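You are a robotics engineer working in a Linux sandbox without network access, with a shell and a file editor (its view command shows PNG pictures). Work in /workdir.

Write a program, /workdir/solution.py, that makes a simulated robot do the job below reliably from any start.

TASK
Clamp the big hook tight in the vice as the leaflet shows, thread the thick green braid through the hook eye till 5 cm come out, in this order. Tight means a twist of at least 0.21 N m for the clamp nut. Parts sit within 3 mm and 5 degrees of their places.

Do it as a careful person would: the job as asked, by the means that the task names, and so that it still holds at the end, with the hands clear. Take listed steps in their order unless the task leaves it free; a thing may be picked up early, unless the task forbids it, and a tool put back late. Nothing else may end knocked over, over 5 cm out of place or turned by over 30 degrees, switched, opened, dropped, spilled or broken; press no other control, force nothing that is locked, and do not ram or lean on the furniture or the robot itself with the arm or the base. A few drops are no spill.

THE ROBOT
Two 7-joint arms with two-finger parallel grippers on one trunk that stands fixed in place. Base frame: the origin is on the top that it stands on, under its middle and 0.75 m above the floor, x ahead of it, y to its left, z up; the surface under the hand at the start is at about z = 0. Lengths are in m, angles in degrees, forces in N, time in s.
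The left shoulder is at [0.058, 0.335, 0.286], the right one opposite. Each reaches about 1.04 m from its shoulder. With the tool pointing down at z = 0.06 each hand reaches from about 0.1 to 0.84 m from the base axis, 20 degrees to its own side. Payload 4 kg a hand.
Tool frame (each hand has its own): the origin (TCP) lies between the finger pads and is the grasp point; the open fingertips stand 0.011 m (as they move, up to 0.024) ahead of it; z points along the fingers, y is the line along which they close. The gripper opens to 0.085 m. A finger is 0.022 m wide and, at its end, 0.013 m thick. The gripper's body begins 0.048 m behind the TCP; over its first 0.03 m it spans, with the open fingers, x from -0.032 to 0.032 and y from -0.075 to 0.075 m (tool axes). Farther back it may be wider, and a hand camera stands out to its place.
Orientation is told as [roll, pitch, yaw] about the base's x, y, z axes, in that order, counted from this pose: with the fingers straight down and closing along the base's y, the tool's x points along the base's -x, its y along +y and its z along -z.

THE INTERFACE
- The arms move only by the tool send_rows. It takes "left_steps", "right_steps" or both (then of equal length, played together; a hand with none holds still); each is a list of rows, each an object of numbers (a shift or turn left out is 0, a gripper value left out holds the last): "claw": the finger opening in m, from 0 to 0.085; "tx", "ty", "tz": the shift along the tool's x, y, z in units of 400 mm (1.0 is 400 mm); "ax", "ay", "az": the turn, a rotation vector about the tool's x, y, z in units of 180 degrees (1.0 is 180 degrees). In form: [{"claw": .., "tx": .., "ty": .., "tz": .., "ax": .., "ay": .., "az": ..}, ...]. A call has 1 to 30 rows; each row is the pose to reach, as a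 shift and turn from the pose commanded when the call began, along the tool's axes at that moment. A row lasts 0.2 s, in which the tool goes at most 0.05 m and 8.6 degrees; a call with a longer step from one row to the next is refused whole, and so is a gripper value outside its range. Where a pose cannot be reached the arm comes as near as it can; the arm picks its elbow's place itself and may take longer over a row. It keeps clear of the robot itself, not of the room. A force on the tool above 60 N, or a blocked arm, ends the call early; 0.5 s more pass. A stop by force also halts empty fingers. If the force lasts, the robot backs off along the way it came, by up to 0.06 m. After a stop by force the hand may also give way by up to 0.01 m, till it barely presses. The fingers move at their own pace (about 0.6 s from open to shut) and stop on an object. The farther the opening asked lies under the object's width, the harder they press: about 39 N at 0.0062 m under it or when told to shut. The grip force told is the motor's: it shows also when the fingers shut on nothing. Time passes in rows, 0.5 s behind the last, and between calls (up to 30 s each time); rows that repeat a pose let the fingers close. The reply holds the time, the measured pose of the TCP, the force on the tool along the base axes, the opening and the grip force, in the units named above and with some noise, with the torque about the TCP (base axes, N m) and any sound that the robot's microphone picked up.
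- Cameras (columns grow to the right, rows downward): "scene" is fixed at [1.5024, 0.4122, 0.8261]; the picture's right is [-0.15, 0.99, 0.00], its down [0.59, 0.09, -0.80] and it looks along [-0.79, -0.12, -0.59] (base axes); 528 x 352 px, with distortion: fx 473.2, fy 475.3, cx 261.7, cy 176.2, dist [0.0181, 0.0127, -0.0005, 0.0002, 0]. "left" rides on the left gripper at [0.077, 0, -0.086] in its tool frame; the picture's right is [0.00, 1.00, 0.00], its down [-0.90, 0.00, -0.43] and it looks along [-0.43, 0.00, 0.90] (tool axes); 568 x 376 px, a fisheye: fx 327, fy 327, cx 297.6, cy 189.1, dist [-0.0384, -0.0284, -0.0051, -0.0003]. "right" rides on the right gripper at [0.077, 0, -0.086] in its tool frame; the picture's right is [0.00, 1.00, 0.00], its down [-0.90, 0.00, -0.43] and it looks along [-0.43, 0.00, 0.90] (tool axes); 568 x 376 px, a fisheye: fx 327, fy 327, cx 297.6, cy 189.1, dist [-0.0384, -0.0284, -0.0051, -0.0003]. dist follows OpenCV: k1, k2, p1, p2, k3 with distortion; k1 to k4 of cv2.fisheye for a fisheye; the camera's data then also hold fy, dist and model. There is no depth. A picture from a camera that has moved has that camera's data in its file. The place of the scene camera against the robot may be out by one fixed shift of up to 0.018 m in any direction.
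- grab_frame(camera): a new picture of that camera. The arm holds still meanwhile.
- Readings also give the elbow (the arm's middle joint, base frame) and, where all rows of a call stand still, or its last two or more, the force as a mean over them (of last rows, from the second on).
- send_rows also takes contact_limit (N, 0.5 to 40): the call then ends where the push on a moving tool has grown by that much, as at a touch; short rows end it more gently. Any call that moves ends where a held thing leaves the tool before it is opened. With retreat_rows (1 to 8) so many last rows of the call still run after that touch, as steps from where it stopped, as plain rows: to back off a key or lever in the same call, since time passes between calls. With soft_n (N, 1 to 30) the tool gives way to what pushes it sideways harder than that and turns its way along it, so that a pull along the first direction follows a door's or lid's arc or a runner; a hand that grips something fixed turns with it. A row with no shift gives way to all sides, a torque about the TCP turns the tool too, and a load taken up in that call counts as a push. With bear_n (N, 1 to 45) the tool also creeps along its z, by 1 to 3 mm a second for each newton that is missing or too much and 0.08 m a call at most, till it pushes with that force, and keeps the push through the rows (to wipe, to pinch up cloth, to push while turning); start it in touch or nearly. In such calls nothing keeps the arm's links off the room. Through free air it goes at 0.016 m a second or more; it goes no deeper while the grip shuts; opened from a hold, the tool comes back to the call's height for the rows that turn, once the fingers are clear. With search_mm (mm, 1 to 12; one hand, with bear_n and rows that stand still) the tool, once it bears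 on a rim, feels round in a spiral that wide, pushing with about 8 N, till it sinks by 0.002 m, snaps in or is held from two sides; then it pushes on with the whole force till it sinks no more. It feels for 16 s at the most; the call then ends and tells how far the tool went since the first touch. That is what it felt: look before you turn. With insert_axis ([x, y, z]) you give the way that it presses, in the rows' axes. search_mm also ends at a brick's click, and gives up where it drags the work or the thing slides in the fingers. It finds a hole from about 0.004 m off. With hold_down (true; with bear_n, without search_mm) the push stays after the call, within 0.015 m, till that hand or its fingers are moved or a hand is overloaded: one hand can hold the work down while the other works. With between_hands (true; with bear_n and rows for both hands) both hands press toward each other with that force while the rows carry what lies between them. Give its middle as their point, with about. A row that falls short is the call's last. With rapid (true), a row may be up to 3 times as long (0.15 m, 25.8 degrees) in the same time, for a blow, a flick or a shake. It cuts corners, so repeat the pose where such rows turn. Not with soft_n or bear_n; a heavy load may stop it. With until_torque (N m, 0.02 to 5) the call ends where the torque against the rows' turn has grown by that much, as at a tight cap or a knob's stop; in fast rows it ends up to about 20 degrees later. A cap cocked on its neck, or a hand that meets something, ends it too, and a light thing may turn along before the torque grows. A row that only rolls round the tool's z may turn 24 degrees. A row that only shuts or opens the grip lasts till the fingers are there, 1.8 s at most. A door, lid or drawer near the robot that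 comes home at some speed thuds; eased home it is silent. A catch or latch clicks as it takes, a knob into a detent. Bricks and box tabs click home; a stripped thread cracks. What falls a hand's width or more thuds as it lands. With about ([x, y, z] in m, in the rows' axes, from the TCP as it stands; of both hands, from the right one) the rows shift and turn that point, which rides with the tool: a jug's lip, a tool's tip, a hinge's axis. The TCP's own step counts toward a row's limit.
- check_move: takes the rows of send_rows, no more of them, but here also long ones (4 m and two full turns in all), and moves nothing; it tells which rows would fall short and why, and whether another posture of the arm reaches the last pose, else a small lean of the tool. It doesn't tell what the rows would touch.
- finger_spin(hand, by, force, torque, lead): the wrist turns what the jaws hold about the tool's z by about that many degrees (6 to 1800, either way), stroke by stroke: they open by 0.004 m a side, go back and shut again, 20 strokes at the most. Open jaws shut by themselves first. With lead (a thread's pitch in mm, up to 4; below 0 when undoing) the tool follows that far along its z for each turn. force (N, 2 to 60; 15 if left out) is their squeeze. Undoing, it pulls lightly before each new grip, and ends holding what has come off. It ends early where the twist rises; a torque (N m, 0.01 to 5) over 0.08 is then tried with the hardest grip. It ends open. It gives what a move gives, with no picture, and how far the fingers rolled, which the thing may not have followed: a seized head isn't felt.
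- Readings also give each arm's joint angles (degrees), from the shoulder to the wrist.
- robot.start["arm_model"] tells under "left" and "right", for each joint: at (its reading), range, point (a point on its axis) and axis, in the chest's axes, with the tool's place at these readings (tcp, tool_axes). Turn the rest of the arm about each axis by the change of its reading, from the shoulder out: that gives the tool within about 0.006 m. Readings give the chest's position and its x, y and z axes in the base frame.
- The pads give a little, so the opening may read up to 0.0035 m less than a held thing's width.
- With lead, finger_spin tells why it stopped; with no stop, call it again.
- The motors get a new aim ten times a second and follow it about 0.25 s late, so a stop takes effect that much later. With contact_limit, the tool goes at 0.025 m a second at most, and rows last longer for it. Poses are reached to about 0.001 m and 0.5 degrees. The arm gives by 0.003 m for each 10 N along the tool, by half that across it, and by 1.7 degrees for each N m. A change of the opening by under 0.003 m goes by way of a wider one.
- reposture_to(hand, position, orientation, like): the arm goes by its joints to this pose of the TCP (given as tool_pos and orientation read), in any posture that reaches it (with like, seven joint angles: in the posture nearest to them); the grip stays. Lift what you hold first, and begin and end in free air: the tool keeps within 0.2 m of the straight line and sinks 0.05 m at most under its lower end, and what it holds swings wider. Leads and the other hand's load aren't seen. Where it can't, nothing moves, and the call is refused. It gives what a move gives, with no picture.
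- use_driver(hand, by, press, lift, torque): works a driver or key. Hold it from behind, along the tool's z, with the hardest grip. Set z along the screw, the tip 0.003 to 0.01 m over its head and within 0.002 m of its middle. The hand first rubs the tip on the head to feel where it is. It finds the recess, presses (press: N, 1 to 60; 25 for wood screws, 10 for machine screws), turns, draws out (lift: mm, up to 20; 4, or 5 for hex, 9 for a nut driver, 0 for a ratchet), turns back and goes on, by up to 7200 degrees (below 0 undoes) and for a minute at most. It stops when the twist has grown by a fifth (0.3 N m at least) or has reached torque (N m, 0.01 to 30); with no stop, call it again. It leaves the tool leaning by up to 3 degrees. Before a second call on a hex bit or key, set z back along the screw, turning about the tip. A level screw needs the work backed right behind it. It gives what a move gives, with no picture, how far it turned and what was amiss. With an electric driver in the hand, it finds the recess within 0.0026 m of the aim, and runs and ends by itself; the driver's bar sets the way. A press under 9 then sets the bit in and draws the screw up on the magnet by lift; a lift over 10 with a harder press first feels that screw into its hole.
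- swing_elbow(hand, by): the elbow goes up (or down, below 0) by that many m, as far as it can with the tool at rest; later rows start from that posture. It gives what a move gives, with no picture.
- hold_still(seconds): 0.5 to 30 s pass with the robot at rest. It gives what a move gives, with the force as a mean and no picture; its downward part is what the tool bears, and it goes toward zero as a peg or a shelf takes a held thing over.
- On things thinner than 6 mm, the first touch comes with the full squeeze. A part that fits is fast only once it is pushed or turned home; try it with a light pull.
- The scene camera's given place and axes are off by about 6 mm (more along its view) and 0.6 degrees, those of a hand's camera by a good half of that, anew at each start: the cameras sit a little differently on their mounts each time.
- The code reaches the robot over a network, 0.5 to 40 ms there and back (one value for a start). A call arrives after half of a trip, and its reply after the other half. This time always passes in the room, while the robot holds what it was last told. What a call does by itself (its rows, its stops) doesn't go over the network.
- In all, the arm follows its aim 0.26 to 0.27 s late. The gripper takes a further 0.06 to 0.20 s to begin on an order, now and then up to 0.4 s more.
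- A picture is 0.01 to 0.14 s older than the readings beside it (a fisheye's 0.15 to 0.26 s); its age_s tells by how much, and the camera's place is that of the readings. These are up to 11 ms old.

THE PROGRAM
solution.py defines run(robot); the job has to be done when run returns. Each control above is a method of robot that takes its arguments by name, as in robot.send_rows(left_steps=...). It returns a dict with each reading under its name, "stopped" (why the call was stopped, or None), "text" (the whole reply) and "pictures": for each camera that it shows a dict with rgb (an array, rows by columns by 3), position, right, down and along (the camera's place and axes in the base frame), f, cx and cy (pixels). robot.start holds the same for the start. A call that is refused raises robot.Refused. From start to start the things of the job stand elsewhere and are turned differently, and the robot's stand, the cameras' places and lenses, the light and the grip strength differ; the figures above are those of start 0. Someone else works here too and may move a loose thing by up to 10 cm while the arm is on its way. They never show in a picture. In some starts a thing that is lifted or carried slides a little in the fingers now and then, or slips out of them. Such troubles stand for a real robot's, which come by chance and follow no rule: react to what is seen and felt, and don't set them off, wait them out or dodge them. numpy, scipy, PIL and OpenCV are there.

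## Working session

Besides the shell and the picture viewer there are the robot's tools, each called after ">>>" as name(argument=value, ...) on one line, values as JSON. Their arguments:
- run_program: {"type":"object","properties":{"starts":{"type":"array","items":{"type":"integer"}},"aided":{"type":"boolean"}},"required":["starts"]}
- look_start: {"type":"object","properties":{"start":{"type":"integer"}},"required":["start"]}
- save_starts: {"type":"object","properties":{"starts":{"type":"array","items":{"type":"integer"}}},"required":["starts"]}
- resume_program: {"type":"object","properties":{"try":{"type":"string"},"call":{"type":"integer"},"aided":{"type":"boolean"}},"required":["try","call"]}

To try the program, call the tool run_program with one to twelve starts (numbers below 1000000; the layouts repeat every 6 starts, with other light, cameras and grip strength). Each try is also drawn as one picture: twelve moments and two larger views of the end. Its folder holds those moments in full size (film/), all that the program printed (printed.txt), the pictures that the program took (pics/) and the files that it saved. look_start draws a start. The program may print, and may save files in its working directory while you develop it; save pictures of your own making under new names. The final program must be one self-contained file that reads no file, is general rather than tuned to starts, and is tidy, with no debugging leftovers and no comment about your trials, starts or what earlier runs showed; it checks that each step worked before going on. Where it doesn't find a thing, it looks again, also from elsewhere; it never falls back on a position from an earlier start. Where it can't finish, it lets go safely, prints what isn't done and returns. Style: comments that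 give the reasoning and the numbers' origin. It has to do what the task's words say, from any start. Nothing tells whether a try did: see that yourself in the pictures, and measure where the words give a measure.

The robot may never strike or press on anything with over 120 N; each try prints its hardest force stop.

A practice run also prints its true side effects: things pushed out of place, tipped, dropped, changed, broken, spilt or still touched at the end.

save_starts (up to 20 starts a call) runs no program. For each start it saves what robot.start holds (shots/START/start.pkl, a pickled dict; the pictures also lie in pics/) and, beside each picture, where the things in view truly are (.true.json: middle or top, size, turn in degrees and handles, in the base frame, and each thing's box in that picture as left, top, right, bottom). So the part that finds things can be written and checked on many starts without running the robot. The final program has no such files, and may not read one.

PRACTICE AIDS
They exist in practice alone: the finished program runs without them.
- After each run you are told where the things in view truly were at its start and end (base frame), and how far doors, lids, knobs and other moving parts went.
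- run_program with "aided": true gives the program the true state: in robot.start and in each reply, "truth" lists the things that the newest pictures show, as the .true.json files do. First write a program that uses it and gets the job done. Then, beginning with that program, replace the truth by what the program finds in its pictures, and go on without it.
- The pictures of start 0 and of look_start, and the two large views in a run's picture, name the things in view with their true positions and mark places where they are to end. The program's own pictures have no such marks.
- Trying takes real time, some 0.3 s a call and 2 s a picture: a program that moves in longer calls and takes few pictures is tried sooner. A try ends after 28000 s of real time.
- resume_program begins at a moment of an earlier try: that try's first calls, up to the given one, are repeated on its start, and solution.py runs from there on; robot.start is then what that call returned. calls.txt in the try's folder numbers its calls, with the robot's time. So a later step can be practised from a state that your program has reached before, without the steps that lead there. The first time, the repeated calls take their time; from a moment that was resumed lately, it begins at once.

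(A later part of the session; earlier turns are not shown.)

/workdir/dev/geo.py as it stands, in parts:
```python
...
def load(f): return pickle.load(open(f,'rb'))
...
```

```bash
cd /workdir; sed -n 1,330p parts/f_job.py
```

```text
# ---------------------------------------------------------------- the work place

TRIES = 5
RIGHT_REST = Pose([0.40, -0.25, 0.33], facing(120))
LEFT_REST = Pose([0.60, 0.40, 0.30], facing(-95))
# Places to look for the vice from, as x, y and heading, high over all that stands on the table.
HIGH_LOOKS = ((0.55, 0.42, 160), (0.60, 0.25, 70), (0.55, 0.10, 0), (0.55, 0.58, -90))
# Places to look for loose things from, in the vice's frame: over the board, then round the vice.
LOW_LOOKS = ((0.26, 0.02, 180), (0.24, -0.01, 0), (0.12, -0.03, -45), (0.17, 0.06, 45),
             (0.02, -0.07, -90), (0.36, 0.08, -90))
# Heading, lean and distance of the pictures that calibrate a camera: all round the vice, as far
# as a wrist turns, and from two distances, without which a shift along the view would not show.
ROUND_THE_VICE = ((85, 20, 0.26), (40, 0, 0.21), (0, 25, 0.21), (-45, 0, 0.21),
                  (-90, -25, 0.21), (-90, 10, 0.21), (-140, -25, 0.26))
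HOVER = 0.045       # from this far above its grasp a thing is in full view
LOW = 0.065         # at this TCP height a load passes 12 mm over the tallest thing on the board
PINCH = 0.016       # the fingers' opening round the braid


def grid(low, high, step=5 * MM):
    """Points that fill a box."""
    lines = [np.linspace(a, b, int((b - a) / step) + 2) for a, b in zip(low, high)]
    return np.stack(np.meshgrid(*lines), axis=-1).reshape(-1, 3)


class Bench:
    """The two hands, the vice that they work at, and the ways of looking and taking there."""

    def __init__(self, robot):
        readings = dict(robot.start)
        self.left, self.right = Hand(robot, "left", readings), Hand(robot, "right", readings)
        self.vice = None
        # Points of what stands high enough to be in a hand's way: the vice's head in its own
        # frame, with the parts that come onto it, and the leaflet in the base frame.
        self.head = grid([-0.035, -0.03, BASE_TOP], [0.044, 0.03, PLATE_TOP])
        self.leaflet = None
        self.taken_from = None      # the left hand's pose when it took what it now holds

    @property
    def obstacles(self):
        return np.vstack([self.vice(self.head), self.leaflet])

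    def locate_vice(self):
        for x, y, heading in HIGH_LOOKS:
            self.left.move(Pose([x, y, 0.33], facing(heading)))
            vice = find_vice(self.left.look())
            if vice:
                return vice
        raise Trouble("the vice is not to be seen")

    def follow_vice(self, views):
        """The vice stands loose, so each look at it counts; tells whether it is still about its place."""
        vice, share, _ = fit_shape(views, base_shape, self.vice, (8, 8, 0), (0, 0, 5))
        moved = self.vice.inverse() @ vice
        # Such a fit errs by up to 1 mm and 0.3 degrees, and finds two thirds of the outline.
        if share > 0.45 and (np.linalg.norm(moved.pos) > 1.3 * MM or abs(moved.yaw) > 0.8):
            self.vice = vice
        return share > 0.45

    def get_bearings(self):
        """Find the vice, and on it how each camera sits."""
        for hand in (self.right, self.left):
            hand.rise(max(0.32 - hand.pose.pos[2], 0))
        self.right.move(RIGHT_REST)
        self.vice = self.locate_vice()
        # Both hands come and go on the vice's open side, away from the leaflet behind it.
        self.left.move(self.vice @ Pose([0.16, -0.02, 0.32], facing(65)))
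        self.vice = self.calibrate(self.left)
        self.left.move(LEFT_REST)
        self.right.move(self.vice @ Pose([-0.08, -0.13, 0.28], facing(75)))
        self.calibrate(self.right)
        self.right.move(self.vice @ Pose([-0.12, -0.24, 0.28], facing(-90)), RIGHT_REST)
        # The leaflet's foot is 7 cm behind the stud, and it leans away by 35 degrees.
        self.leaflet = self.vice(grid([-0.3, 0, 0], [0.07, 0, 0.3], 0.01) @ turn(X, -35).T + 0.07 * Y)

    def calibrate(self, hand):
        """Correct the hand's camera mount; returns the vice's frame as that camera sees it."""
        views = []
        for shift, round_trip in ((0, ROUND_THE_VICE), (15, ROUND_THE_VICE[::-1])):
            for heading, lean, distance in round_trip:
                rot = self.vice.rot @ facing(heading + shift, lean)
                hand.move(hand.looking_at(self.vice(0.08 * Z), rot, distance))
                views.append(hand.look())
            mount, agreeing = find_mount(views, hand.mount)
            for view in views:
                view.camera = view.tool @ mount
            vice, _, _ = fit_shape(views, base_shape, self.vice, (14, 14, 0), (0, 0, 5))
            vice, share, depth = fit_shape(views, base_shape, vice, (3, 3, 0), (0, 0, 2), depth=4)
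            if agreeing > 200 and share > 0.5:
                hand.mount = mount.shifted(depth * mount.rot[:, 2])
                return vice
        raise Trouble(f"the {hand.side} camera's pictures of the vice do not agree")

    def survey(self):
        """Pairs of pictures of the table, 6 cm apart, from one place after the other."""
        for x, y, heading in LOW_LOOKS:
            yield self.left.look_twice(self.vice @ Pose([x, y, 0.21], facing(heading)), -0.06, WIDE)

    def look_round(self, point, distance):
        """Pictures of a place at the vice from three sides; asked again, from three others."""
        for shift in (0, 20):
            views = []
            for heading, lean in ((0, 0), (-45, -20), (-90, -25)):
                rot = self.vice.rot @ facing(heading + shift, lean)
                self.left.travel(self.left.looking_at(point, rot, distance), opening=WIDE)
                views.append(self.left.look())
            yield views

    def way_in(self, tips, headings, opening, reach, obstacles):
        """The left hand's pose with the fingers' lowest edge at `tips`, or None if there is none.

        The hand leans only as far as the arm's length or the vice demand, on the whole way down.
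        """
        for lean in sorted(range(33, -34, -3), key=abs):
            for heading in headings:
                rot = facing(heading, lean)
                tool = holding(reach * Z, tips + 11 * MM * abs(rot[2, 0]) * Z, rot)
                way = [tool.shifted(up * Z) for up in np.linspace(0, CLEAR - tool.pos[2], 6)]
                if self.left.reaches(way[-1]) and all(hand_gap(p, opening, obstacles) > 3 * MM for p in way):
                    return tool
        return None

    def hover(self, grasp, opening):
        """Two pictures from over a grasp, the first from the side away from the vice if that is in reach."""
        side = np.copysign(0.03, grasp.rot[:, 1] @ (grasp.pos - self.vice.pos))
        if not self.left.reaches(grasp.shifted((CLEAR - grasp.pos[2]) * Z) @ Pose(side * Y)):
            side = -side
        # At least half open, the fingers do not hide what they are to take.
        return self.left.look_twice(grasp.shifted(HOVER * Z), side, max(opening, 0.05))

    def lower_onto(self, grasp, opening, spare):
        """Feel down to a grasp; tells whether the left hand came within `spare` of it."""
        hand, ready = self.left, grasp.shifted(0.025 * Z)
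        if not hand.move(ready, opening=opening, step=0.005, touch=5):
            hand.settle(ready)
            hand.move(grasp, step=0.005, touch=5)
        return hand.pose.pos[2] < grasp.pos[2] + spare

    def carry(self, goal):
        """Bring a load to its place over the vice, keeping it low and over free ground on the way.

        The vice's axis runs over the board's free middle, well away from the table's edge.
        The vice and the hook in it need 13 cm of room.
        """
        here, goal = (self.vice.inverse() @ pose for pose in (self.left.pose, goal))
        run, lane = here.pos[0] - goal.pos[0], Pose([goal.pos[0], goal.pos[1] + 0.01, LOW], goal.rot)
        if run > 0.16:
            way = [Pose([*here.pos[:2], LOW], here.rot), Pose(lane.pos + max(run - 0.05, 0.16) * X, here.rot),
                   lane.shifted(0.16 * X), goal.shifted(0.13 * X)]
        else:
            way = [Pose([*here.pos[:2], goal.pos[2]], here.rot)]
        self.left.move(*(self.vice @ pose for pose in way + [goal]), step=0.025)

    def shift(self, goal):
        """Take a load to a place over the board, going high only where the vice is in the way."""
        hand, obstacles = self.left, self.obstacles
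        up = hand.pose.shifted(max(goal.pos[2] - hand.pose.pos[2], 0) * Z)
        if all(hand_gap(pose, hand.reading("width"), obstacles) > 0.015 for pose in hand.plan([up, goal], 0.02)):
            hand.move(up, goal, step=0.02)
        else:
            hand.travel(goal, step=0.025)

    def let_go(self):
        self.left.grip(min(self.left.reading("width") + 0.016, WIDE))
        self.taken_from = None
        self.left.rise(0.05)

    def put_back(self):
        """Lay what the left hand holds where it was taken from."""
        try:
            self.left.travel(self.taken_from.shifted(0.025 * Z), step=0.025)
            self.left.move(self.taken_from, step=0.005, touch=4)
        except Slipped:
            pass
        self.let_go()

    def rest_right(self):
        """Let the right hand go, and take it out by the vice's open side."""
        if self.right.reading("width") < PINCH / 2:
            self.right.grip(PINCH)
            self.right.move(self.right.pose.shifted(self.vice.rot @ [-0.005, -0.03, 0.005]), step=0.02)
        if np.linalg.norm(self.right.pose.pos - RIGHT_REST.pos) > 0.02:
            self.right.move(self.right.pose.shifted(self.vice.rot @ [-0.04, -0.07, 0.08]), RIGHT_REST)

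    def clear_hands(self):
        """Leave both hands open, empty and away from the work."""
        try:
            if self.vice:
                self.rest_right()
            if self.taken_from:
                self.put_back()
            self.left.travel(LEFT_REST, opening=WIDE)
        except Slipped:         # braid that clung to a pad has come off
            self.clear_hands()


# ---------------------------------------------------------------- clamping the hook

TORQUE = 0.3        # N m; 0.21 are asked, and the reading's noise is 0.02
PITCH = 1.25        # mm, of the M8 stud


class Clamping:
    """Hook, disc and nut onto the vice, in the leaflet's order."""

    def __init__(self, bench):
        self.bench, self.hand = bench, bench.left
        self.home = None        # the hook's pose on its two rests, which stand at x = -5 and 45 mm

    def search(self, part):
        """Where a part lies.  Its print on the leaflet does not fit both pictures at one place."""
        best, best_share = None, 0.35
        for views in self.bench.survey():
            for guess in part.guesses(views[1]):
                pose, share = part.fit_lying(views, guess)
                if share > best_share and -0.006 < pose.pos[2] < 0.035:
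                    best, best_share = pose, share
            if best_share > 0.5:
                break
        if not best:
            raise Trouble(f"the {part.name} is not to be found")
        self.home = self.home or best
        return best

    def grasp(self, part, pose, attempt):
        """The hand's pose for taking a part.  The fingers come down on a rest only if they must."""
        rests = self.home([[x, y, -5 * MM] for x in (-5 * MM, 45 * MM) for y in np.linspace(-0.029, 0.029, 9)])
        for obstacles in (np.vstack([self.bench.obstacles, rests]), self.bench.obstacles):
            for tips, headings in part.grasps(pose, self.hand.shoulder, attempt):
                tool = self.bench.way_in(tips, headings, part.opening, part.reach, obstacles)
                if tool:
                    return tool
        raise Trouble(f"the hand cannot get at the {part.name}")

    def pick(self, part, pose, attempt):
        """Take a part; returns its pose in the tool's frame, or None if it was not got."""
        hand = self.hand
        # It may have been moved meanwhile, so only the close pictures count.
        pose, share = part.fit_lying(self.bench.hover(self.grasp(part, pose, attempt), part.opening), pose)
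        if share < 0.45:
            return None
        # The ground may stop the fingers up to 6 mm early; the part's top would stop them at 10 mm.
        if self.bench.lower_onto(self.grasp(part, pose, attempt), part.opening, spare=7 * MM):
            hand.grip(0)
            if hand.holds(part):
                self.bench.taken_from = hand.pose
                return part.in_fingers(hand.pose.inverse() @ pose)
            hand.grip(part.opening)
        hand.rise(HOVER)
        return None

    def set_down(self, part, held):
        """Lay the held part where it can be taken properly: the hook on its rests, the others on the board's middle."""
        middle = Pose([*self.home([0.095, 0.055, 0])[:2], BOARD_TOP], turn(Z, self.home.yaw - 90))
        goal = (self.home if part is HOOK else middle) @ held.inverse()
        self.bench.shift(goal.shifted(0.03 * Z))
        self.hand.move(goal, step=0.005, touch=4)
        self.bench.let_go()

    def put(self, part, held):
        """Lower the held part onto its seat; tells whether it got there."""
        hand, bench = self.hand, self.bench
        above = Pose((STUD_TOP + 0.014) * Z, part.seat.rot)
        bench.carry(bench.vice @ above @ held.inverse())
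        for _ in range(3):
            view = hand.look()
            if not hand.holds(part):
                raise Slipped()
            if not bench.follow_vice([view]):
                bench.vice = bench.locate_vice()
                hand.travel(bench.vice @ above @ held.inverse(), step=0.025)
                continue
            # The part may have slid in the fingers on the way, or on the try before.
            pose, share = part.fit_held(view, view.tool @ held)
            if share > 0.35:
                held = view.tool.inverse() @ pose
            high, over, goal = (bench.vice @ place @ held.inverse() for place in (
                above, part.seat.shifted((part.entry + 6 * MM) * Z), part.seat.shifted(-5 * MM * Z)))
            hand.move(high, over, step=0.01)
            hand.settle(over)
            for _ in range(3):
                free = hand.reading("contact_force")
                hand.move(goal, step=0.003, touch=4)
                if hand.pose.pos[2] < goal.pos[2] + 8 * MM:
                    return True
                # A chamfer pushes the part the way it has to go: follow, by the arm's give and more.
                aside = 0.6 * MM * unit((hand.reading("contact_force") - free) * [1, 1, 0])
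                goal = goal.shifted(aside)
                hand.move(hand.pose.shifted(aside + 2 * MM * Z))
            hand.move(high, step=0.01)
        return False

    def inspect(self, part):
        """The part's pose on the vice, or None if it is not there."""
        for views in self.bench.look_round(self.bench.vice([0.02, -0.01, 0.085]), 0.2):
            self.bench.follow_vice(views)
            pose, share = part.fit_seated(views, self.bench.vice @ part.seat)
            if share > 0.4:
                return pose
        return None

    def mount(self, part):
        """Bring a part to its seat, however often it has to be taken up; returns its pose there."""
        pose, attempt = None, 0
        for _ in range(2 * TRIES):
            try:
                held = self.pick(part, pose or self.search(part), attempt)
                pose, attempt = None, 1 if held else attempt + 1
                if not held:
                    continue
                awkward = (self.hand.pose @ held).slant > ASLANT or abs(held(part.grip)[0]) > 0.012
                if awkward or not self.put(part, held):
                    self.set_down(part, held)
                    continue
            except Slipped:
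                print(f"The {part.name} slipped out of the fingers.")
            self.bench.let_go()
            pose = self.inspect(part)
            if pose:
                off = (self.bench.vice @ part.seat).inverse() @ pose
                # The task allows 3 mm and 5 degrees.
                if np.linalg.norm(off.pos) < 2.7 * MM and max(abs(off.yaw), off.slant) < 4:
                    self.bench.head = np.vstack([self.bench.head, part.seat(part.body)])
                    return pose
        raise Trouble(f"the {part.name} is not in its place")

    def resists(self):
        """Turn the nut on in small steps with the hardest grip; tells whether it bears the full twist."""
        self.hand.grip(0)
        for _ in range(20):
```

```bash
cd /workdir; sed -n 331,650p parts/f_job.py
```

```text
            self.hand.rows([{"az": 1.5 / 180}])
            if self.hand.holds(NUT) and self.hand.reading("wrist_torque")[2] > TORQUE:
                return True
        return False

    def tighten(self):
        """Put the nut on and spin it down; it is tight when it lies on the disc and resists."""
        hand, nut = self.hand, self.mount(NUT)
        for _ in range(3):
            vice = self.bench.vice
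            # The fingertips stay 5 mm above the nut's foot, and so above the disc.
            grasp = holding(NUT.reach * Z, vice((nut.pos[2] + 5 * MM) * Z), vice.rot @ facing(-45))
            hand.travel(grasp.shifted(0.025 * Z), opening=NUT.opening)
            if not self.bench.lower_onto(grasp, NUT.opening, spare=3 * MM):
                raise Trouble("the fingers do not get round the nut")
            hand.settle(grasp)
            # The nut has 8 mm, or 6.4 turns, to go, and each stroke loses a little.
            for _ in range(4):
                if hand.call("finger_spin", hand=hand.side, by=1080, force=15, torque=TORQUE, lead=PITCH):
                    break
            hand.move(Pose(hand.pose.pos, grasp.rot))       # back to where the wrist has room
            firm = self.resists()
            self.bench.let_go()
            nut = self.inspect(NUT)
            if not nut:
                raise Trouble("the nut is no longer on the stud")
            if firm and nut.pos[2] < DISC.seat.pos[2] + DISC.height + 2 * MM:
                return
        raise Trouble("the nut does not come tight")


# ---------------------------------------------------------------- threading the braid

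# The hands' axes at the eye, in the vice's frame; the braid goes through toward -y.  The left
# hand leans back, against the stub's droop, and tips away from the nut.  The right one comes from
# the side with its camera below, and stands up near the table; it tips toward its shoulder, for reach.
FEEDING = turn(Y, 10) @ facing(-90, 20)
DRAWING = turn(Z, -10) @ turn(Y, -20) @ facing(-90, -60)
LAYING = turn(Z, -10) @ turn(Y, -10) @ facing(-90, -32)
OUTLET = np.array([11 * MM, 0, 14.5 * MM])      # where the braid leaves the left fingers
INLET = np.array([-6 * MM, 0, TIP])             # where it enters the right ones
GRIP_AT = 34 * MM       # this far from the tip, the fingers fit between the braid's two rests
DEPTH = 8 * MM          # of the braid between the pads; the rests leave 13 mm under it
DRAWN = 0.08            # with so much out, the tip reaches the vice's base and cannot run back
ENOUGH = 0.055          # 5 cm are asked; the pictures may err by 3 mm


def raised(end):
    """Whether an end lies nearer to the height of the rests than to that of the board."""
    return bool(along(end, np.linspace(0, GRIP_AT))[:, 2].mean() > (BOARD_TOP + REST_TOP) / 2 + MM)


class Threading:
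    """The left hand pushes a short stub of braid through the eye, the right one pulls it on."""

    def __init__(self, bench):
        self.bench, self.left, self.right = bench, bench.left, bench.right
        self.eye = self.out = self.steel = None
        self.rests = None       # a frame on the braid's rests: z along the fingers, x toward the tip
        self.tried = []         # the tips of the ends that the hand has gone for

    def find_eye(self):
        guess = self.bench.vice @ HOOK.seat @ Pose(EYE)
        for views in self.bench.look_round(guess.pos, 0.175):
            pose, share, _ = fit_shape(views, about(EYE, eye_shape), guess, (4, 4, 3), (0, 3, 3))
            if share > 0.4:
                self.eye, self.out = Pose(pose.pos, guess.rot), -guess.rot[:, 1]
                self.steel = self.eye(HOOK.body - EYE)
                return
        raise Trouble("the hook's eye is not in its place")

    def grip_at(self, end):
        """How far from its tip an end is taken.  One that has to go onto the rests first needs no stub."""
        return GRIP_AT if not self.rests or (raised(end) and length(end) > GRIP_AT + 0.015) else 0.014

    def grasp(self, end):
        """The left hand's pose for taking an end, the camera over the tip, or None."""
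        if length(end) < self.grip_at(end) + 0.005:
            return None
        before, place, behind = along(end, self.grip_at(end) + np.array([-0.01, 0, 0.01]))
        return self.bench.way_in(place - DEPTH * Z, [bearing(before - behind)], 0.012, TIP, self.bench.obstacles)

    def search(self):
        """An end of the braid that can be taken: a raised one first, else the one tried least."""
        def rank(end):
            tries = sum(np.linalg.norm(end[0] - tip) < 0.02 for tip in self.tried)
            return tries - 3 * (raised(end) and self.grip_at(end) == GRIP_AT), -length(end)

        def on_ground(tip, view):
            """An end is taken from the board, or from as low as the table: never from another thing's top."""
            return -0.012 < tip[2] < (0.035 if on_wood(view, tip + circle(0.012, 0)[0]).mean() > 0.5 else 0.016)

        for views in self.bench.survey():
            ends = [end for end in ends_in_space(*views) if on_ground(end[0], views[1]) and self.grasp(end)]
            if ends:
                return min(ends, key=rank)
        raise Trouble("no end of the braid can be got at")

    def note_rests(self, end):
        """An end that is raised when the braid is first seen lies on its rests."""
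        if not self.tried and raised(end) and self.grip_at(end) == GRIP_AT:
            self.rests = Pose([*along(end, GRIP_AT)[:2], REST_TOP + MM], self.grasp(end).rot)

    def pick(self, seen):
        """Take an end with the left hand.

        Returns where in the tool's frame the braid's point at GRIP_AT then is, or None.
        """
        self.note_rests(seen)
        first, second = self.bench.hover(self.grasp(seen), 0.012)
        end = max((end for end in ends_in_space(second, first)
                   if np.linalg.norm(end[0] - seen[0]) < 0.02 and self.grasp(end)), key=length, default=None)
        if end is not None:
            self.note_rests(end)
        self.tried.append(seen[0])
        if end is None or not self.bench.lower_onto(self.grasp(end), 0.012, spare=DEPTH + 5 * MM):
            self.left.rise(HOVER)
            return None
        level = min(self.left.pose.inverse()(along(end, self.grip_at(end)))[2], TIP - MM)
        # The fingertips' very edge holds only under the full squeeze.
        if level > TIP - DEPTH / 2 or not self.left.nip():
            self.left.grip(0)
        self.bench.taken_from = self.left.pose
        return np.array([self.grip_at(end) - GRIP_AT, 0, level])

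    def lay_on_rests(self, held):
        """Drag the end onto its rests from behind, so that the braid trails straight, and let go."""
        hand, goal = self.left, self.rests @ Pose(-held)
        behind, over = (goal @ Pose(-back * X - 0.018 * Z) for back in (0.09, 0))
        self.bench.shift(behind)
        hand.move(over, step=0.015)
        hand.move(goal, step=0.005, touch=4)
        self.bench.let_go()

    def measure_stub(self):
        """The braid that stands out of the left fingers, tip first, in the tool's frame, or None.

        The left camera sees it from above and the right one from the side.
        """
        vice = self.bench.vice
        show = holding(OUTLET, vice([0.19, 0.02, 0.15]), vice.rot @ turn(Z, 45) @ FEEDING)
        self.left.travel(show, step=0.025)
        for rot in (facing(55, 65), facing(50, 52)):
            watch = self.right.looking_at(show(OUTLET + 0.012 * X), vice.rot @ rot, 0.14, upward=20)
            away = (watch @ Pose(-0.1 * Z)).shifted(0.05 * Z)
            self.right.move(away, watch, opening=PINCH)
            top, side = self.left.look(), self.right.look()
            self.right.move(away)
            for end in ends_in_space(top, side):
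                stub = top.tool.inverse()(end)
                # It begins between the pads, at whatever depth they hold it.
                if stub[0, 0] > OUTLET[0] + 6 * MM and np.all(np.abs(stub[-1] - OUTLET) < [0.007, 0.004, 0.014]):
                    return stub
        return None

    def way_through(self, stub):
        """The left hand's poses that bring one point of the stub after the other to the eye's middle.

        There are none for a stub that is too short, too long or too crooked.
        """
        ahead = unit(stub[0] - along(stub, 14 * MM))
        rot = self.eye.rot @ FEEDING
        # The eye takes a stub that is 20 degrees askew; the hand turns for what is more.
        askew = bearing(self.eye.rot.T @ rot @ ahead) + 90
        rot = turn(Z, np.clip(askew, -20, 20) - askew) @ rot
        poses = [holding(point, self.eye.pos, rot) for point in along(stub, np.arange(0, length(stub), MM))]
        poses = [pose for pose in poses if hand_gap(pose, 0, self.steel) > 3.5 * MM]
        # The right fingers need 12 mm of it; a 10 mm eye of 3 mm wire is shut to it beyond 50 degrees.
        if not 12 < len(poses) < 40 or angle_between(rot @ ahead, self.out) > 50:
            return []
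        return [holding(stub[0] + 8 * MM * ahead, self.eye.pos, rot)] + poses[::-3][::-1]

    def feed(self, stub, way):
        """Push the stub through the eye; tells whether it passed."""
        hand = self.left
        hand.move(way[0].shifted(0.04 * Z - 0.015 * self.out), step=0.025)
        hand.move(way[0], step=0.015)
        hand.settle(way[0])
        hand.move(*way[1:], touch=3)
        # A stub that has met the ring, or slid in the fingers, misses its place by 3 mm, or 9 pixels.
        view = hand.look()
        tip = view.project(way[-1](stub[0]))
        return any(np.linalg.norm(line[0] - tip) < 9 for line in braid_ends(view))

    def pinch(self, end):
        """Take as much of the end with the right fingers as they can get.

        Returns how far from the tip they hold it, or None if they have missed it.
        """
        hand, rot, options = self.right, self.eye.rot @ DRAWING, []
        depths = np.arange(0, min(length(end), 0.045), MM)
        points = along(end, depths)
        for depth, point in zip(depths, points):
            for inset in (0, 4 * MM, 8 * MM):
                tool = holding(INLET - inset * Z, point, rot)
                local = tool.inverse()(points)
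                between = (np.abs(local[:, 0]) < 10 * MM) & (local[:, 2] < TIP - MM)
                # Lower than 3 cm under the eye, the camera would meet the table.
                if between.any() and (point - self.eye.pos) @ self.out > 0 and point[2] > self.eye.pos[2] - 0.03:
                    tool = tool @ Pose(local[between, 1].mean() * Y)
                    if hand_gap(tool, PINCH, self.steel) > 3.5 * MM:
                        options.append((between.sum(), depth, inset, tool))
        if not options:
            return None
        _, depth, _, tool = max(options)
        ready = tool.shifted(0.03 * self.out)
        hand.move(ready.shifted(0.08 * self.out + 0.1 * Z), ready.shifted(0.04 * self.out + 0.02 * Z), ready,
                  opening=PINCH)
        hand.settle(ready)
        hand.move(tool, step=0.005, touch=3)
        if hand.nip():
            return depth
        self.bench.rest_right()
        return None

    def hand_over(self):
        """Get the braid from the left hand through the eye into the right one.

        Returns how far from the tip that holds it, or None if the left hand still has it.
        """
        for _ in range(3):
            stub = self.measure_stub()
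            way = [] if stub is None else self.way_through(stub)
            if not way:
                return None
            depth = self.pinch(self.left.pose(stub)) if self.feed(stub, way) else None
            if depth is not None:
                self.left.grip(PINCH)
                self.bench.taken_from = None
                self.left.move(self.left.pose @ Pose(-0.04 * Z), step=0.02)
                return depth
            self.left.move(self.left.pose.shifted(-0.03 * self.out), step=0.01)
        return None

    def draw(self, depth):
        """Pull the braid out, and bring the end down before letting go, so that it does not swing back."""
        span = DRAWN - depth
        level, down = (span * turn(X, degrees) @ -Y for degrees in (18, 53))
        if not self.right.move(holding(INLET, self.eye(level), self.eye.rot @ DRAWING), step=0.005, touch=8):
            self.right.move(holding(INLET, self.eye(0.96 * down), self.eye.rot @ LAYING), step=0.01)

    def end_through_eye(self):
        """The end that hangs out of the eye, tip first, or None."""
        opening = self.eye(grid([-3 * MM, -MM, -5 * MM], [3 * MM, MM, 0], 0.5 * MM))
        for views in self.bench.look_round(self.eye(-0.025 * Z), 0.2):
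            maps = [cv2.dilate(braid_strength(view), np.ones((3, 3), np.uint8)) for view in views]

            def green(points):
                return np.array([view.sample(chart, view.project(points)) > 0 for view, chart in zip(views, maps)])

            ends = [end[(end - self.eye.pos) @ self.out > 0] for i, j in ((2, 1), (2, 0), (1, 0))
                    for end in ends_in_space(views[i], views[j]) if (end[0] - self.eye.pos) @ self.out > 3 * MM]
            # Two pictures may agree on a line by chance, but not three.
            ends = [end for end in ends if np.linalg.norm(end - self.eye.pos, axis=1).min() < 0.02
                    and green(end).all(axis=0).mean() > 0.8]
            # The first picture shows the eye edge-on, the others show whether the braid is inside it.
            if ends and green(opening)[1:].all(axis=0).any():
                return max(ends, key=lambda end: np.linalg.norm(end[0] - self.eye.pos))
        return None

    def bring_end(self):
        """Get an end through the eye into the right hand; returns how far from the tip that holds it."""
        held = self.pick(self.search())
        if held is None:
            return None
        # Taken from flat ground the braid creeps out of the fingertips, so it goes by way of its rests.
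        ready = held[0] == 0 and held[2] <= TIP - DEPTH / 2
        from_tip = self.hand_over() if ready or not self.rests else None
        if from_tip is None:
            self.bench.rest_right()
            if self.rests:
                self.lay_on_rests(held)
            else:
                self.bench.put_back()
        return from_tip

    def thread(self):
        self.find_eye()
        end, unseen = None, False       # what hangs out of the eye, and whether that may have changed
        for _ in range(3 * TRIES):
            try:
                if unseen:
                    self.bench.let_go()
                    self.bench.rest_right()
                    end, unseen = self.end_through_eye(), False
                if end is not None and np.linalg.norm(end[0] - self.eye.pos) > ENOUGH:
                    return
                from_tip = self.bring_end() if end is None else self.pinch(end)
                if from_tip is not None:
                    self.draw(from_tip)
                unseen = from_tip is not None or end is not None
            except Slipped:
                print("The braid slipped out of the fingers.")
                unseen = True
        raise Trouble("the braid does not stay in the eye")


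def run(robot):
    bench = Bench(robot)
    clamping = Clamping(bench)
    steps = [("finding the vice", bench.get_bearings),
             ("laying the hook in the vice", lambda: clamping.mount(HOOK)),
             ("putting the disc on", lambda: clamping.mount(DISC)),
             ("tightening the nut", clamping.tighten),
             ("threading the braid", Threading(bench).thread)]
    try:
        while steps:
            steps[0][1]()
            del steps[0]
        print("The hook is clamped tight and the braid hangs through its eye.")
    except Trouble as trouble:
        print(f"Not done: {', '.join(name for name, _ in steps)} ({trouble}).")
    try:
        bench.clear_hands()
    except Trouble as trouble:
        print(f"The hands are not clear ({trouble}).")
```

```bash
cd /workdir; ls runs | tail -20; ls runs/031_start113; head -40 runs/031_start113/log.txt | cut -c1-260; head -12 runs/031_start113/calls.txt | cut -c1-200; cat dev/t38.py
```

```text
029_start30
029_start34
030_start100
030_start101
030_start102
030_start103
030_start104
030_start105
031_start106
031_start107
031_start108
031_start109
031_start110
031_start111
031_start112
031_start113
031_start114
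031_start115
031_start116
031_start117
01l_locate_vice.pkl
02l_calibrate.pkl
03l_calibrate.pkl
04l_calibrate.pkl
05l_calibrate.pkl
06l_calibrate.pkl
07l_calibrate.pkl
calls.txt
film
film.png
log.txt
pics
printed.txt
solution.py
state.pkl
  #1 get_bearings r send_r 1.3 [375.9  29.5 320.1] [0. 0. 0.] F [0.9 0.3 0.8] T [-0.01  0.   -0.03] w 0.085 0.0 q7 131.6  
  #2 get_bearings l send_r 2.1 [394.9 373.9 320.8] [ 0.  -0.1  0.1] F [ 0.7  0.3 -0.4] T [-0.02  0.02  0.02] w 0.0855 0.1 q7 141.9  
  #3 get_bearings r send_r 4.6 [ 400.  -253.7  331.9] [  0.2   0.2 -60.2] F [ 0.3 -0.5 -0.6] T [-0.03 -0.01  0.  ] w 0.085 0.1 q7 109.5  
  #4 locate_vice l send_r 9.3 [466.7 396.2 324.6] [  0.2  -0.1 158.2] F [ 0.6  0.2 -0.6] T [0.   0.03 0.03] w 0.0855 0.0 q7 17.7  
  #5 locate_vice l send_r 13.9 [538.9 417.8 327.9] [  0.    0.  -43.5] F [-0.5  0.  -0.4] T [ 0.    0.01 -0.01] w 0.0855 0.1 q7 -136.4  
  #6 locate_vice l send_r 15.0 [549.7 420.6 328.6] [  0.    0.1 -19.9] F [-0.6 -1.   0.6] T [ 0.02 -0.02 -0.01] w 0.0855 0.1 q7 -158.6  
 pic 01l_locate_vice #8
STEP locate_vice  -> Pose[462.07 144.71   0.  ] yaw 45.0 #8
  #9 get_bearings l send_r 18.6 [159.1  -21.37 319.8 ] [ -0.2   0.2 -69.9] F [0.3 0.4 0. ] T [ 0.01 -0.01  0.  ] w 0.0855 0.0 q7 -133.2  
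  #10 calibrate l send_r 23.5 [ 83.65 -18.7  278.7 ] [ -0.5  -9.  131.7] F [-0.9  0.6  0. ] T [ 0.01 -0.01  0.01] w 0.0855 0.1 q7 -2.8  
  #11 calibrate l send_r 28.1 [  9.83 -17.93 238.8 ] [  7.7  16.7 -25. ] F [ 0.1 -0.2  0.2] T [ 0.01 -0.01 -0.01] w 0.0855 0.1 q7 140.9  
  #12 calibrate l send_r 29.2 [  2.9  -15.38 232.  ] [  1.4  19.1 -45.5] F [-0.3  0.1  0.3] T [-0.04 -0.02  0.01] w 0.0855 0.1 q7 153.0  left hand out of reach, approached as far as the arm can: row 3 (row 3: joint 1,
 pic 02l_calibrate #14
  #15 calibrate l send_r 35.0 [  5.6   -1.52 206.4 ] [  2.6  -9.1 113.5] F [ 0.  -0.6  0.8] T [ 0.02 -0.03 -0.04] w 0.0855 0.0 q7 10.7  
  #16 calibrate l send_r 39.4 [  9.43   9.37 182.9 ] [ -0.1   0.  -95. ] F [-1.1  0.7  0.2] T [ 0.01 -0.02  0.  ] w 0.0855 0.0 q7 -132.3  
 pic 03l_calibrate #18
  #19 calibrate l send_r 42.6 [-26.71   1.83 178.6 ] [   1.6   22.8 -131.7] F [-0.1 -0.2 -0.3] T [0.   0.01 0.02] w 0.0855 0.1 q7 -146.4  left hand out of reach, approached as far as the arm can: row 6 (row 6: joint 1 
 pic 04l_calibrate #21
  #22 calibrate l send_r 45.7 [  9.48 -10.22 182.8 ] [  -0.1   -0.1 -179.8] F [0.3 0.  0.5] T [ 0.03 -0.01  0.  ] w 0.0855 0.0 q7 -81.2  
 pic 05l_calibrate #24
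  #25 calibrate l send_r 48.6 [  5.15 -40.41 171.7 ] [ -4.1 -16.7 149.9] F [-0.4  0.7  0. ] T [-0.02  0.02  0.01] w 0.0855 0.1 q7 -41.2  left hand out of reach, approached as far as the arm can: row 6 (row 6: joint 1 
 pic 06l_calibrate #27
  #28 calibrate l send_r 51.1 [  1.51   3.57 183.3 ] [ -0.4  10.4 135.1] F [-1.1 -0.3  0. ] T [-0.04  0.01 -0.02] w 0.0855 0.0 q7 -41.8  
 pic 07l_calibrate #30
  #31 calibrate l send_r 53.9 [-41.02 -33.09 192.6 ] [ -7.4  -9.6 107.1] F [-0.3 -0.6  0.1] T [ 0.01 -0.04  0.02] w 0.0855 0.1 q7 -13.4  left hand out of reach, approached as far as the arm can: row 5 (row 5: joint 1 
STEP calibrate RAISED Trouble('the left hand falls short')
STEP get_bearings RAISED Trouble('the left hand falls short')
STEP rest_right  -> None #31
  #32 clear_hands l send_r 57.1 [279.68  86.43 299.7 ] [-0.1  0.2 85. ] F [-0.4  0.9  0.5] T [ 0.01 -0.01 -0.01] w 0.0855 0.0 q7 67.1  
STEP clear_hands  -> None #32
1 1.3 s send_rows
2 2.1 s send_rows
3 4.6 s send_rows
4 9.3 s send_rows
5 13.9 s send_rows
6 15.0 s send_rows
7 16.2 s hold_still
8 16.2 s grab_frame
9 18.6 s send_rows
10 23.5 s send_rows
11 28.1 s send_rows
12 29.2 s send_rows
exec(open('/workdir/dev/off.py').read())
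S=VS('031_start108','survey'); v=S[1]; pl=Plan(v,REST_TOP+2*MM,0.22); st=steel_map(pl)
ims=[plain(v),cv2.cvtColor((st*255).astype(np.uint8),cv2.COLOR_GRAY2BGR)[40:416]]
sheet(ims,2)
```

>>> save_starts(starts=[108,113])

```text
shots/108: start.pkl, pics/000_scene.true.json, pics/000_right.true.json, pics/000_left.true.json
shots/113: start.pkl, pics/000_scene.true.json, pics/000_right.true.json, pics/000_left.true.json
```

```bash
cd /workdir; python3 - <<'E'
import pickle,glob,numpy as np
np.set_printoptions(precision=1,suppress=True,linewidth=200)
for f in sorted(glob.glob('shots/*/start.pkl'),key=lambda f:int(f.split('/')[1])):
    s=pickle.load(open(f,'rb'))
    print(f.split('/')[1], np.array(s['left_tool_pos'])*1e3, np.array(s['left_joint angles']), np.array(s['right_tool_pos'])*1e3, np.array(s['right_joint angles']))
print(s['arm_model']['left']); print(s['arm_model']['right']['range'])
E
head -3 runs/03[01]_start1*/log.txt | grep '#2' | cut -c1-170; grep -c 'out of reach' runs/03[01]_start1*/log.txt
```

```text
0 [463.9 588.4 262.6] [ -16.5   26.    25.2   83.   -11.3   73.4 -137.2] [374.8  31.9 258.7] [ 49.5  25.4   1.1  82.7  -0.5  71.9 131.6]
1 [439.1 440.2 303.3] [  17.    14.5   43.1   94.   -10.2   75.6 -152.2] [375.8  14.1 285.2] [ 47.   22.8  -0.4  81.8   0.2  75.4 132.5]
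2 [466.6 533.5 352.7] [  -3.8   21.    35.1   75.1  -11.9   87.4 -142.4] [372.6  53.7 300.8] [ 52.   26.    2.2  73.8  -0.9  80.1 130.1]
3 [442.1 444.8 348.5] [  24.1   15.5   54.9   86.7  -12.7   84.4 -149. ] [376.   15.7 355.3] [ 48.1  21.5   1.   70.8  -0.4  87.7 132.9]
4 [416.  412.8 275.4] [  14.3   10.5   33.   102.4   -6.1   68.9 -159.5] [373.3  48.8 344.4] [ 50.8  24.9   0.8  67.6  -0.4  87.4 130. ]
5 [403.3 534.9 322.2] [  -4.    13.5   34.8   90.2   -7.8   78.7 -140.4] [376.1 -10.  285.9] [ 45.   20.4  -0.2  85.2   0.1  74.3 134.7]
6 [430.2 456.2 342.3] [   8.5   11.6   34.7   88.6   -6.7   81.8 -153.5] [375.6  17.3 272.1] [ 46.8  23.6  -1.2  83.    0.5  73.3 132. ]
7 [488.2 543.8 275. ] [  -2.7   27.2   38.1   81.8  -16.8   76.7 -138.5] [376.2  -0.1 311.3] [ 46.7  20.5   1.1  80.3  -0.4  79.2 134.3]
8 [434.5 452.5 319.8] [  17.4   14.    46.1   91.9  -10.3   78.4 -150.2] [375.6  19.5 292. ] [ 48.6  23.    1.2  80.1  -0.5  76.9 132.7]
9 [488.1 480.9 281.7] [  15.1   26.8   53.8   86.3  -21.8   78.  -139.7] [375.8  21.4 319. ] [ 48.4  22.5   0.8  75.9  -0.4  81.5 132.4]
10 [440.5 538.4 341.6] [  -3.3   18.3   36.6   81.   -10.9   84.2 -140.4] [375.6  19.3 268.4] [ 46.9  23.9  -1.2  83.2   0.5  72.9 131.8]
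11 [433.  599.5 280.9] [ -22.5   22.3   20.    84.3   -7.8   74.7 -136.8] [374.6  36.8 279. ] [ 49.5  25.1   0.4  79.3  -0.2  75.5 130.9]
108 [448.8 437.9 365.5] [  34.5   21.7   74.4   83.4  -20.9   90.4 -141.4] [375.2  27.7 298.1] [ 48.7  23.6   0.3  78.   -0.1  78.3 131.7]
113 [394.6 374.2 314.5] [108.3 -39.   73.8 102.   37.2  90.5 141.6] [374.9  29.7 305.2] [ 49.   23.7   0.6  76.7  -0.3  79.7 131.6]
{'at': [108.31, -38.95, 73.79, 101.97, 37.18, 90.54, 141.61], 'range': [[-175.0, 175.0], [-126.0, 126.0], [-175.0, 175.0], [2.0, 145.0], [-175.0, 175.0], [-117.0, 117.0], [-175.0, 175.0]], 'point': [[0.06, 0.33, -0.1283], [0.0651, 0.3283, 0.0], [0.1127, 0.4519, 0.1636], [0.1511, 0.5735, 0.3311], [0.3113, 0.4402, 0.3371], [0.3943, 0.3743, 0.3382], [0.3944, 0.3742, 0.1707]], 'axis': [[0.0, 0.0, -1.0], [0.9494, -0.3141, 0.0], [0.1975, 0.5968, 0.7777], [0.4995, 0.6213, -0.6037], [0.7842, -0.6204, 0.0103], [0.6204, 0.7843, 0.0007], [0.0011, 0.0001, -1.0]], 'slides': [False, False, False, False, False, False, False], 'tcp': [0.3945, 0.3742, 0.0287], 'tool_axes': [[-1.0, -0.0007, -0.0011], [-0.0007, 1.0, 0.0001], [0.0011, 0.0001, -1.0]]}
[[-175.0, 175.0], [-126.0, 126.0], [-175.0, 175.0], [2.0, 145.0], [-175.0, 175.0], [-117.0, 117.0], [-175.0, 175.0]]
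  #2 get_bearings l send_r 2.5 [446.1 441.5 320.1] [ 0.  -0.1 -0.1] F [-1.1  0.2  0. ] T [-0.03  0.02 -0.01] w 0.085 0.1 q7 -143.6  
  #2 get_bearings l send_r 1.9 [448.9 437.5 320. ] [0. 0. 0.] F [-0.9  0.3  0.1] T [-0.02  0.   -0.02] w 0.0849 0.1 q7 -157.4  
  #2 get_bearings l send_r 1.6 [439.1 547.  325.5] [0. 0. 0.] F [ 0.4 -0.4 -0.1] T [0.   0.01 0.01] w 0.0853 0.2 q7 -139.3  
  #2 get_bearings l send_r 1.9 [485.  507.8 336.8] [0. 0. 0.] F [-0.2 -0.5 -0.2] T [-0.01 -0.03 -0.03] w 0.0854 0.1 q7 -139.1  
  #2 get_bearings l send_r 1.8 [431.9 455.  320.6] [ 0.  -0.1  0. ] F [-0.4  1.2  0. ] T [0.02 0.02 0.  ] w 0.0851 0.0 q7 -145.9  
  #2 get_bearings l send_r 2.0 [432.8 453.8 320. ] [ 0.1 -0.1  0. ] F [-0.1  1.1  0. ] T [ 0.02  0.   -0.02] w 0.085 0.1 q7 -141.9  
  #2 get_bearings l send_r 1.8 [428.1 504.6 333.3] [0. 0. 0.] F [ 0.7  0.  -0.1] T [0.   0.01 0.  ] w 0.0854 0.1 q7 -139.8  
  #2 get_bearings l send_r 1.5 [372.8 513.3 367.4] [0. 0. 0.] F [ 0.   0.2 -0.3] T [-0.01 -0.04  0.01] w 0.0853 0.1 q7 -145.9  
  #2 get_bearings l send_r 1.7 [448.8 437.9 365.5] [ 0.  -0.1  0. ] F [ 0.8  0.5 -0.3] T [0.03 0.02 0.01] w 0.0849 0.1 q7 -141.4  
  #2 get_bearings l send_r 2.0 [411.3 477.8 331. ] [0. 0. 0.] F [ 0.4 -0.6  0.6] T [-0.01  0.04 -0.01] w 0.0852 0.1 q7 -147.2  
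  #2 get_bearings l send_r 2.7 [451.1 484.9 320.9] [ 0.1 -0.1  0. ] F [ 0.2 -0.3 -0.5] T [0.02 0.   0.01] w 0.0855 0.1 q7 -147.1  
  #2 get_bearings l send_r 2.0 [384.6 494.4 320.2] [0. 0. 0.] F [ 0.6  0.5 -0.9] T [-0.03  0.    0.  ] w 0.0852 0.0 q7 -148.2  
  #2 get_bearings l send_r 2.2 [447.  603.  320.7] [ 0.1 -0.1  0. ] F [ 0.  -0.4 -0.7] T [0.01 0.03 0.01] w 0.0853 0.0 q7 -135.8  
  #2 get_bearings l send_r 2.1 [394.9 373.9 320.8] [ 0.  -0.1  0.1] F [ 0.7  0.3 -0.4] T [-0.02  0.02  0.02] w 0.0855 0.1 q7 141.9  
  #2 get_bearings l send_r 1.9 [467.  589.6 320.3] [0. 0. 0.] F [-0.2  0.  -0.1] T [ 0.04  0.   -0.02] w 0.0852 0.1 q7 -137.9  
  #2 get_bearings l send_r 2.1 [434.9 480.5 319.9] [ 0.1 -0.1  0. ] F [-0.9  0.1  0. ] T [0.04 0.   0.02] w 0.0851 0.0 q7 -141.3  
  #2 get_bearings l send_r 1.9 [435.  512.7 333.1] [0. 0. 0.] F [ 0.5 -0.4 -0.3] T [ 0.   -0.02 -0.02] w 0.0851 0.1 q7 -146.4  
  #2 get_bearings l send_r 2.1 [403.6 480.  319.8] [ 0.  -0.1  0. ] F [-0.2 -0.5 -0.3] T [-0.02  0.   -0.01] w 0.0851 0.0 q7 -149.6  
runs/030_start100/log.txt:0
runs/030_start101/log.txt:0
runs/030_start102/log.txt:0
runs/030_start103/log.txt:0
runs/030_start104/log.txt:0
runs/030_start105/log.txt:0
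runs/031_start106/log.txt:0
runs/031_start107/log.txt:0
runs/031_start108/log.txt:0
runs/031_start109/log.txt:0
runs/031_start110/log.txt:0
runs/031_start111/log.txt:0
runs/031_start112/log.txt:0
runs/031_start113/log.txt:4
runs/031_start114/log.txt:0
runs/031_start115/log.txt:0
runs/031_start116/log.txt:0
runs/031_start117/log.txt:0
```

>>> save_starts(starts=[200,201,202,203,204,205,206,207,208,209,210,211,212,213,214,215,216,217,218,219])

```text
shots/200: start.pkl, pics/000_scene.true.json, pics/000_right.true.json, pics/000_left.true.json
shots/201: start.pkl, pics/000_scene.true.json, pics/000_right.true.json, pics/000_left.true.json
shots/202: start.pkl, pics/000_scene.true.json, pics/000_right.true.json, pics/000_left.true.json
shots/203: start.pkl, pics/000_scene.true.json, pics/000_right.true.json, pics/000_left.true.json
shots/204: start.pkl, pics/000_scene.true.json, pics/000_right.true.json, pics/000_left.true.json
shots/205: start.pkl, pics/000_scene.true.json, pics/000_right.true.json, pics/000_left.true.json
shots/206: start.pkl, pics/000_scene.true.json, pics/000_right.true.json, pics/000_left.true.json
shots/207: start.pkl, pics/000_scene.true.json, pics/000_right.true.json, pics/000_left.true.json
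shots/208: start.pkl, pics/000_scene.true.json, pics/000_right.true.json, pics/000_left.true.json
shots/209: start.pkl, pics/000_scene.true.json, pics/000_right.true.json, pics/000_left.true.json
shots/210: start.pkl, pics/000_scene.true.json, pics/000_right.true.json, pics/000_left.true.json
shots/211: start.pkl, pics/000_scene.true.json, pics/000_right.true.json, pics/000_left.true.json
shots/212: start.pkl, pics/000_scene.true.json, pics/000_right.true.json, pics/000_left.true.json
shots/213: start.pkl, pics/000_scene.true.json, pics/000_right.true.json, pics/000_left.true.json
shots/214: start.pkl, pics/000_scene.true.json, pics/000_right.true.json, pics/000_left.true.json
shots/215: start.pkl, pics/000_scene.true.json, pics/000_right.true.json, pics/000_left.true.json
shots/216: start.pkl, pics/000_scene.true.json, pics/000_right.true.json, pics/000_left.true.json
shots/217: start.pkl, pics/000_scene.true.json, pics/000_right.true.json, pics/000_left.true.json
shots/218: start.pkl, pics/000_scene.true.json, pics/000_right.true.json, pics/000_left.true.json
shots/219: start.pkl, pics/000_scene.true.json, pics/000_right.true.json, pics/000_left.true.json
```

>>> save_starts(starts=[220,221,222,223,224,225,226,227,228,229,230,231,232,233,234,235,236,237,238,239])

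```text
shots/220: start.pkl, pics/000_scene.true.json, pics/000_right.true.json, pics/000_left.true.json
shots/221: start.pkl, pics/000_scene.true.json, pics/000_right.true.json, pics/000_left.true.json
shots/222: start.pkl, pics/000_scene.true.json, pics/000_right.true.json, pics/000_left.true.json
shots/223: start.pkl, pics/000_scene.true.json, pics/000_right.true.json, pics/000_left.true.json
shots/224: start.pkl, pics/000_scene.true.json, pics/000_right.true.json, pics/000_left.true.json
shots/225: start.pkl, pics/000_scene.true.json, pics/000_right.true.json, pics/000_left.true.json
shots/226: start.pkl, pics/000_scene.true.json, pics/000_right.true.json, pics/000_left.true.json
shots/227: start.pkl, pics/000_scene.true.json, pics/000_right.true.json, pics/000_left.true.json
shots/228: start.pkl, pics/000_scene.true.json, pics/000_right.true.json, pics/000_left.true.json
shots/229: start.pkl, pics/000_scene.true.json, pics/000_right.true.json, pics/000_left.true.json
shots/230: start.pkl, pics/000_scene.true.json, pics/000_right.true.json, pics/000_left.true.json
shots/231: start.pkl, pics/000_scene.true.json, pics/000_right.true.json, pics/000_left.true.json
shots/232: start.pkl, pics/000_scene.true.json, pics/000_right.true.json, pics/000_left.true.json
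shots/233: start.pkl, pics/000_scene.true.json, pics/000_right.true.json, pics/000_left.true.json
shots/234: start.pkl, pics/000_scene.true.json, pics/000_right.true.json, pics/000_left.true.json
shots/235: start.pkl, pics/000_scene.true.json, pics/000_right.true.json, pics/000_left.true.json
shots/236: start.pkl, pics/000_scene.true.json, pics/000_right.true.json, pics/000_left.true.json
shots/237: start.pkl, pics/000_scene.true.json, pics/000_right.true.json, pics/000_left.true.json
shots/238: start.pkl, pics/000_scene.true.json, pics/000_right.true.json, pics/000_left.true.json
shots/239: start.pkl, pics/000_scene.true.json, pics/000_right.true.json, pics/000_left.true.json
```

>>> save_starts(starts=[240,241,242,243,244,245,246,247,248,249,250,251,252,253,254,255,256,257,258,259])

```text
shots/240: start.pkl, pics/000_scene.true.json, pics/000_right.true.json, pics/000_left.true.json
shots/241: start.pkl, pics/000_scene.true.json, pics/000_right.true.json, pics/000_left.true.json
shots/242: start.pkl, pics/000_scene.true.json, pics/000_right.true.json, pics/000_left.true.json
shots/243: start.pkl, pics/000_scene.true.json, pics/000_right.true.json, pics/000_left.true.json
shots/244: start.pkl, pics/000_scene.true.json, pics/000_right.true.json, pics/000_left.true.json
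shots/245: start.pkl, pics/000_scene.true.json, pics/000_right.true.json, pics/000_left.true.json
shots/246: start.pkl, pics/000_scene.true.json, pics/000_right.true.json, pics/000_left.true.json
shots/247: start.pkl, pics/000_scene.true.json, pics/000_right.true.json, pics/000_left.true.json
shots/248: start.pkl, pics/000_scene.true.json, pics/000_right.true.json, pics/000_left.true.json
shots/249: start.pkl, pics/000_scene.true.json, pics/000_right.true.json, pics/000_left.true.json
shots/250: start.pkl, pics/000_scene.true.json, pics/000_right.true.json, pics/000_left.true.json
shots/251: start.pkl, pics/000_scene.true.json, pics/000_right.true.json, pics/000_left.true.json
shots/252: start.pkl, pics/000_scene.true.json, pics/000_right.true.json, pics/000_left.true.json
shots/253: start.pkl, pics/000_scene.true.json, pics/000_right.true.json, pics/000_left.true.json
shots/254: start.pkl, pics/000_scene.true.json, pics/000_right.true.json, pics/000_left.true.json
shots/255: start.pkl, pics/000_scene.true.json, pics/000_right.true.json, pics/000_left.true.json
shots/256: start.pkl, pics/000_scene.true.json, pics/000_right.true.json, pics/000_left.true.json
shots/257: start.pkl, pics/000_scene.true.json, pics/000_right.true.json, pics/000_left.true.json
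shots/258: start.pkl, pics/000_scene.true.json, pics/000_right.true.json, pics/000_left.true.json
shots/259: start.pkl, pics/000_scene.true.json, pics/000_right.true.json, pics/000_left.true.json
```

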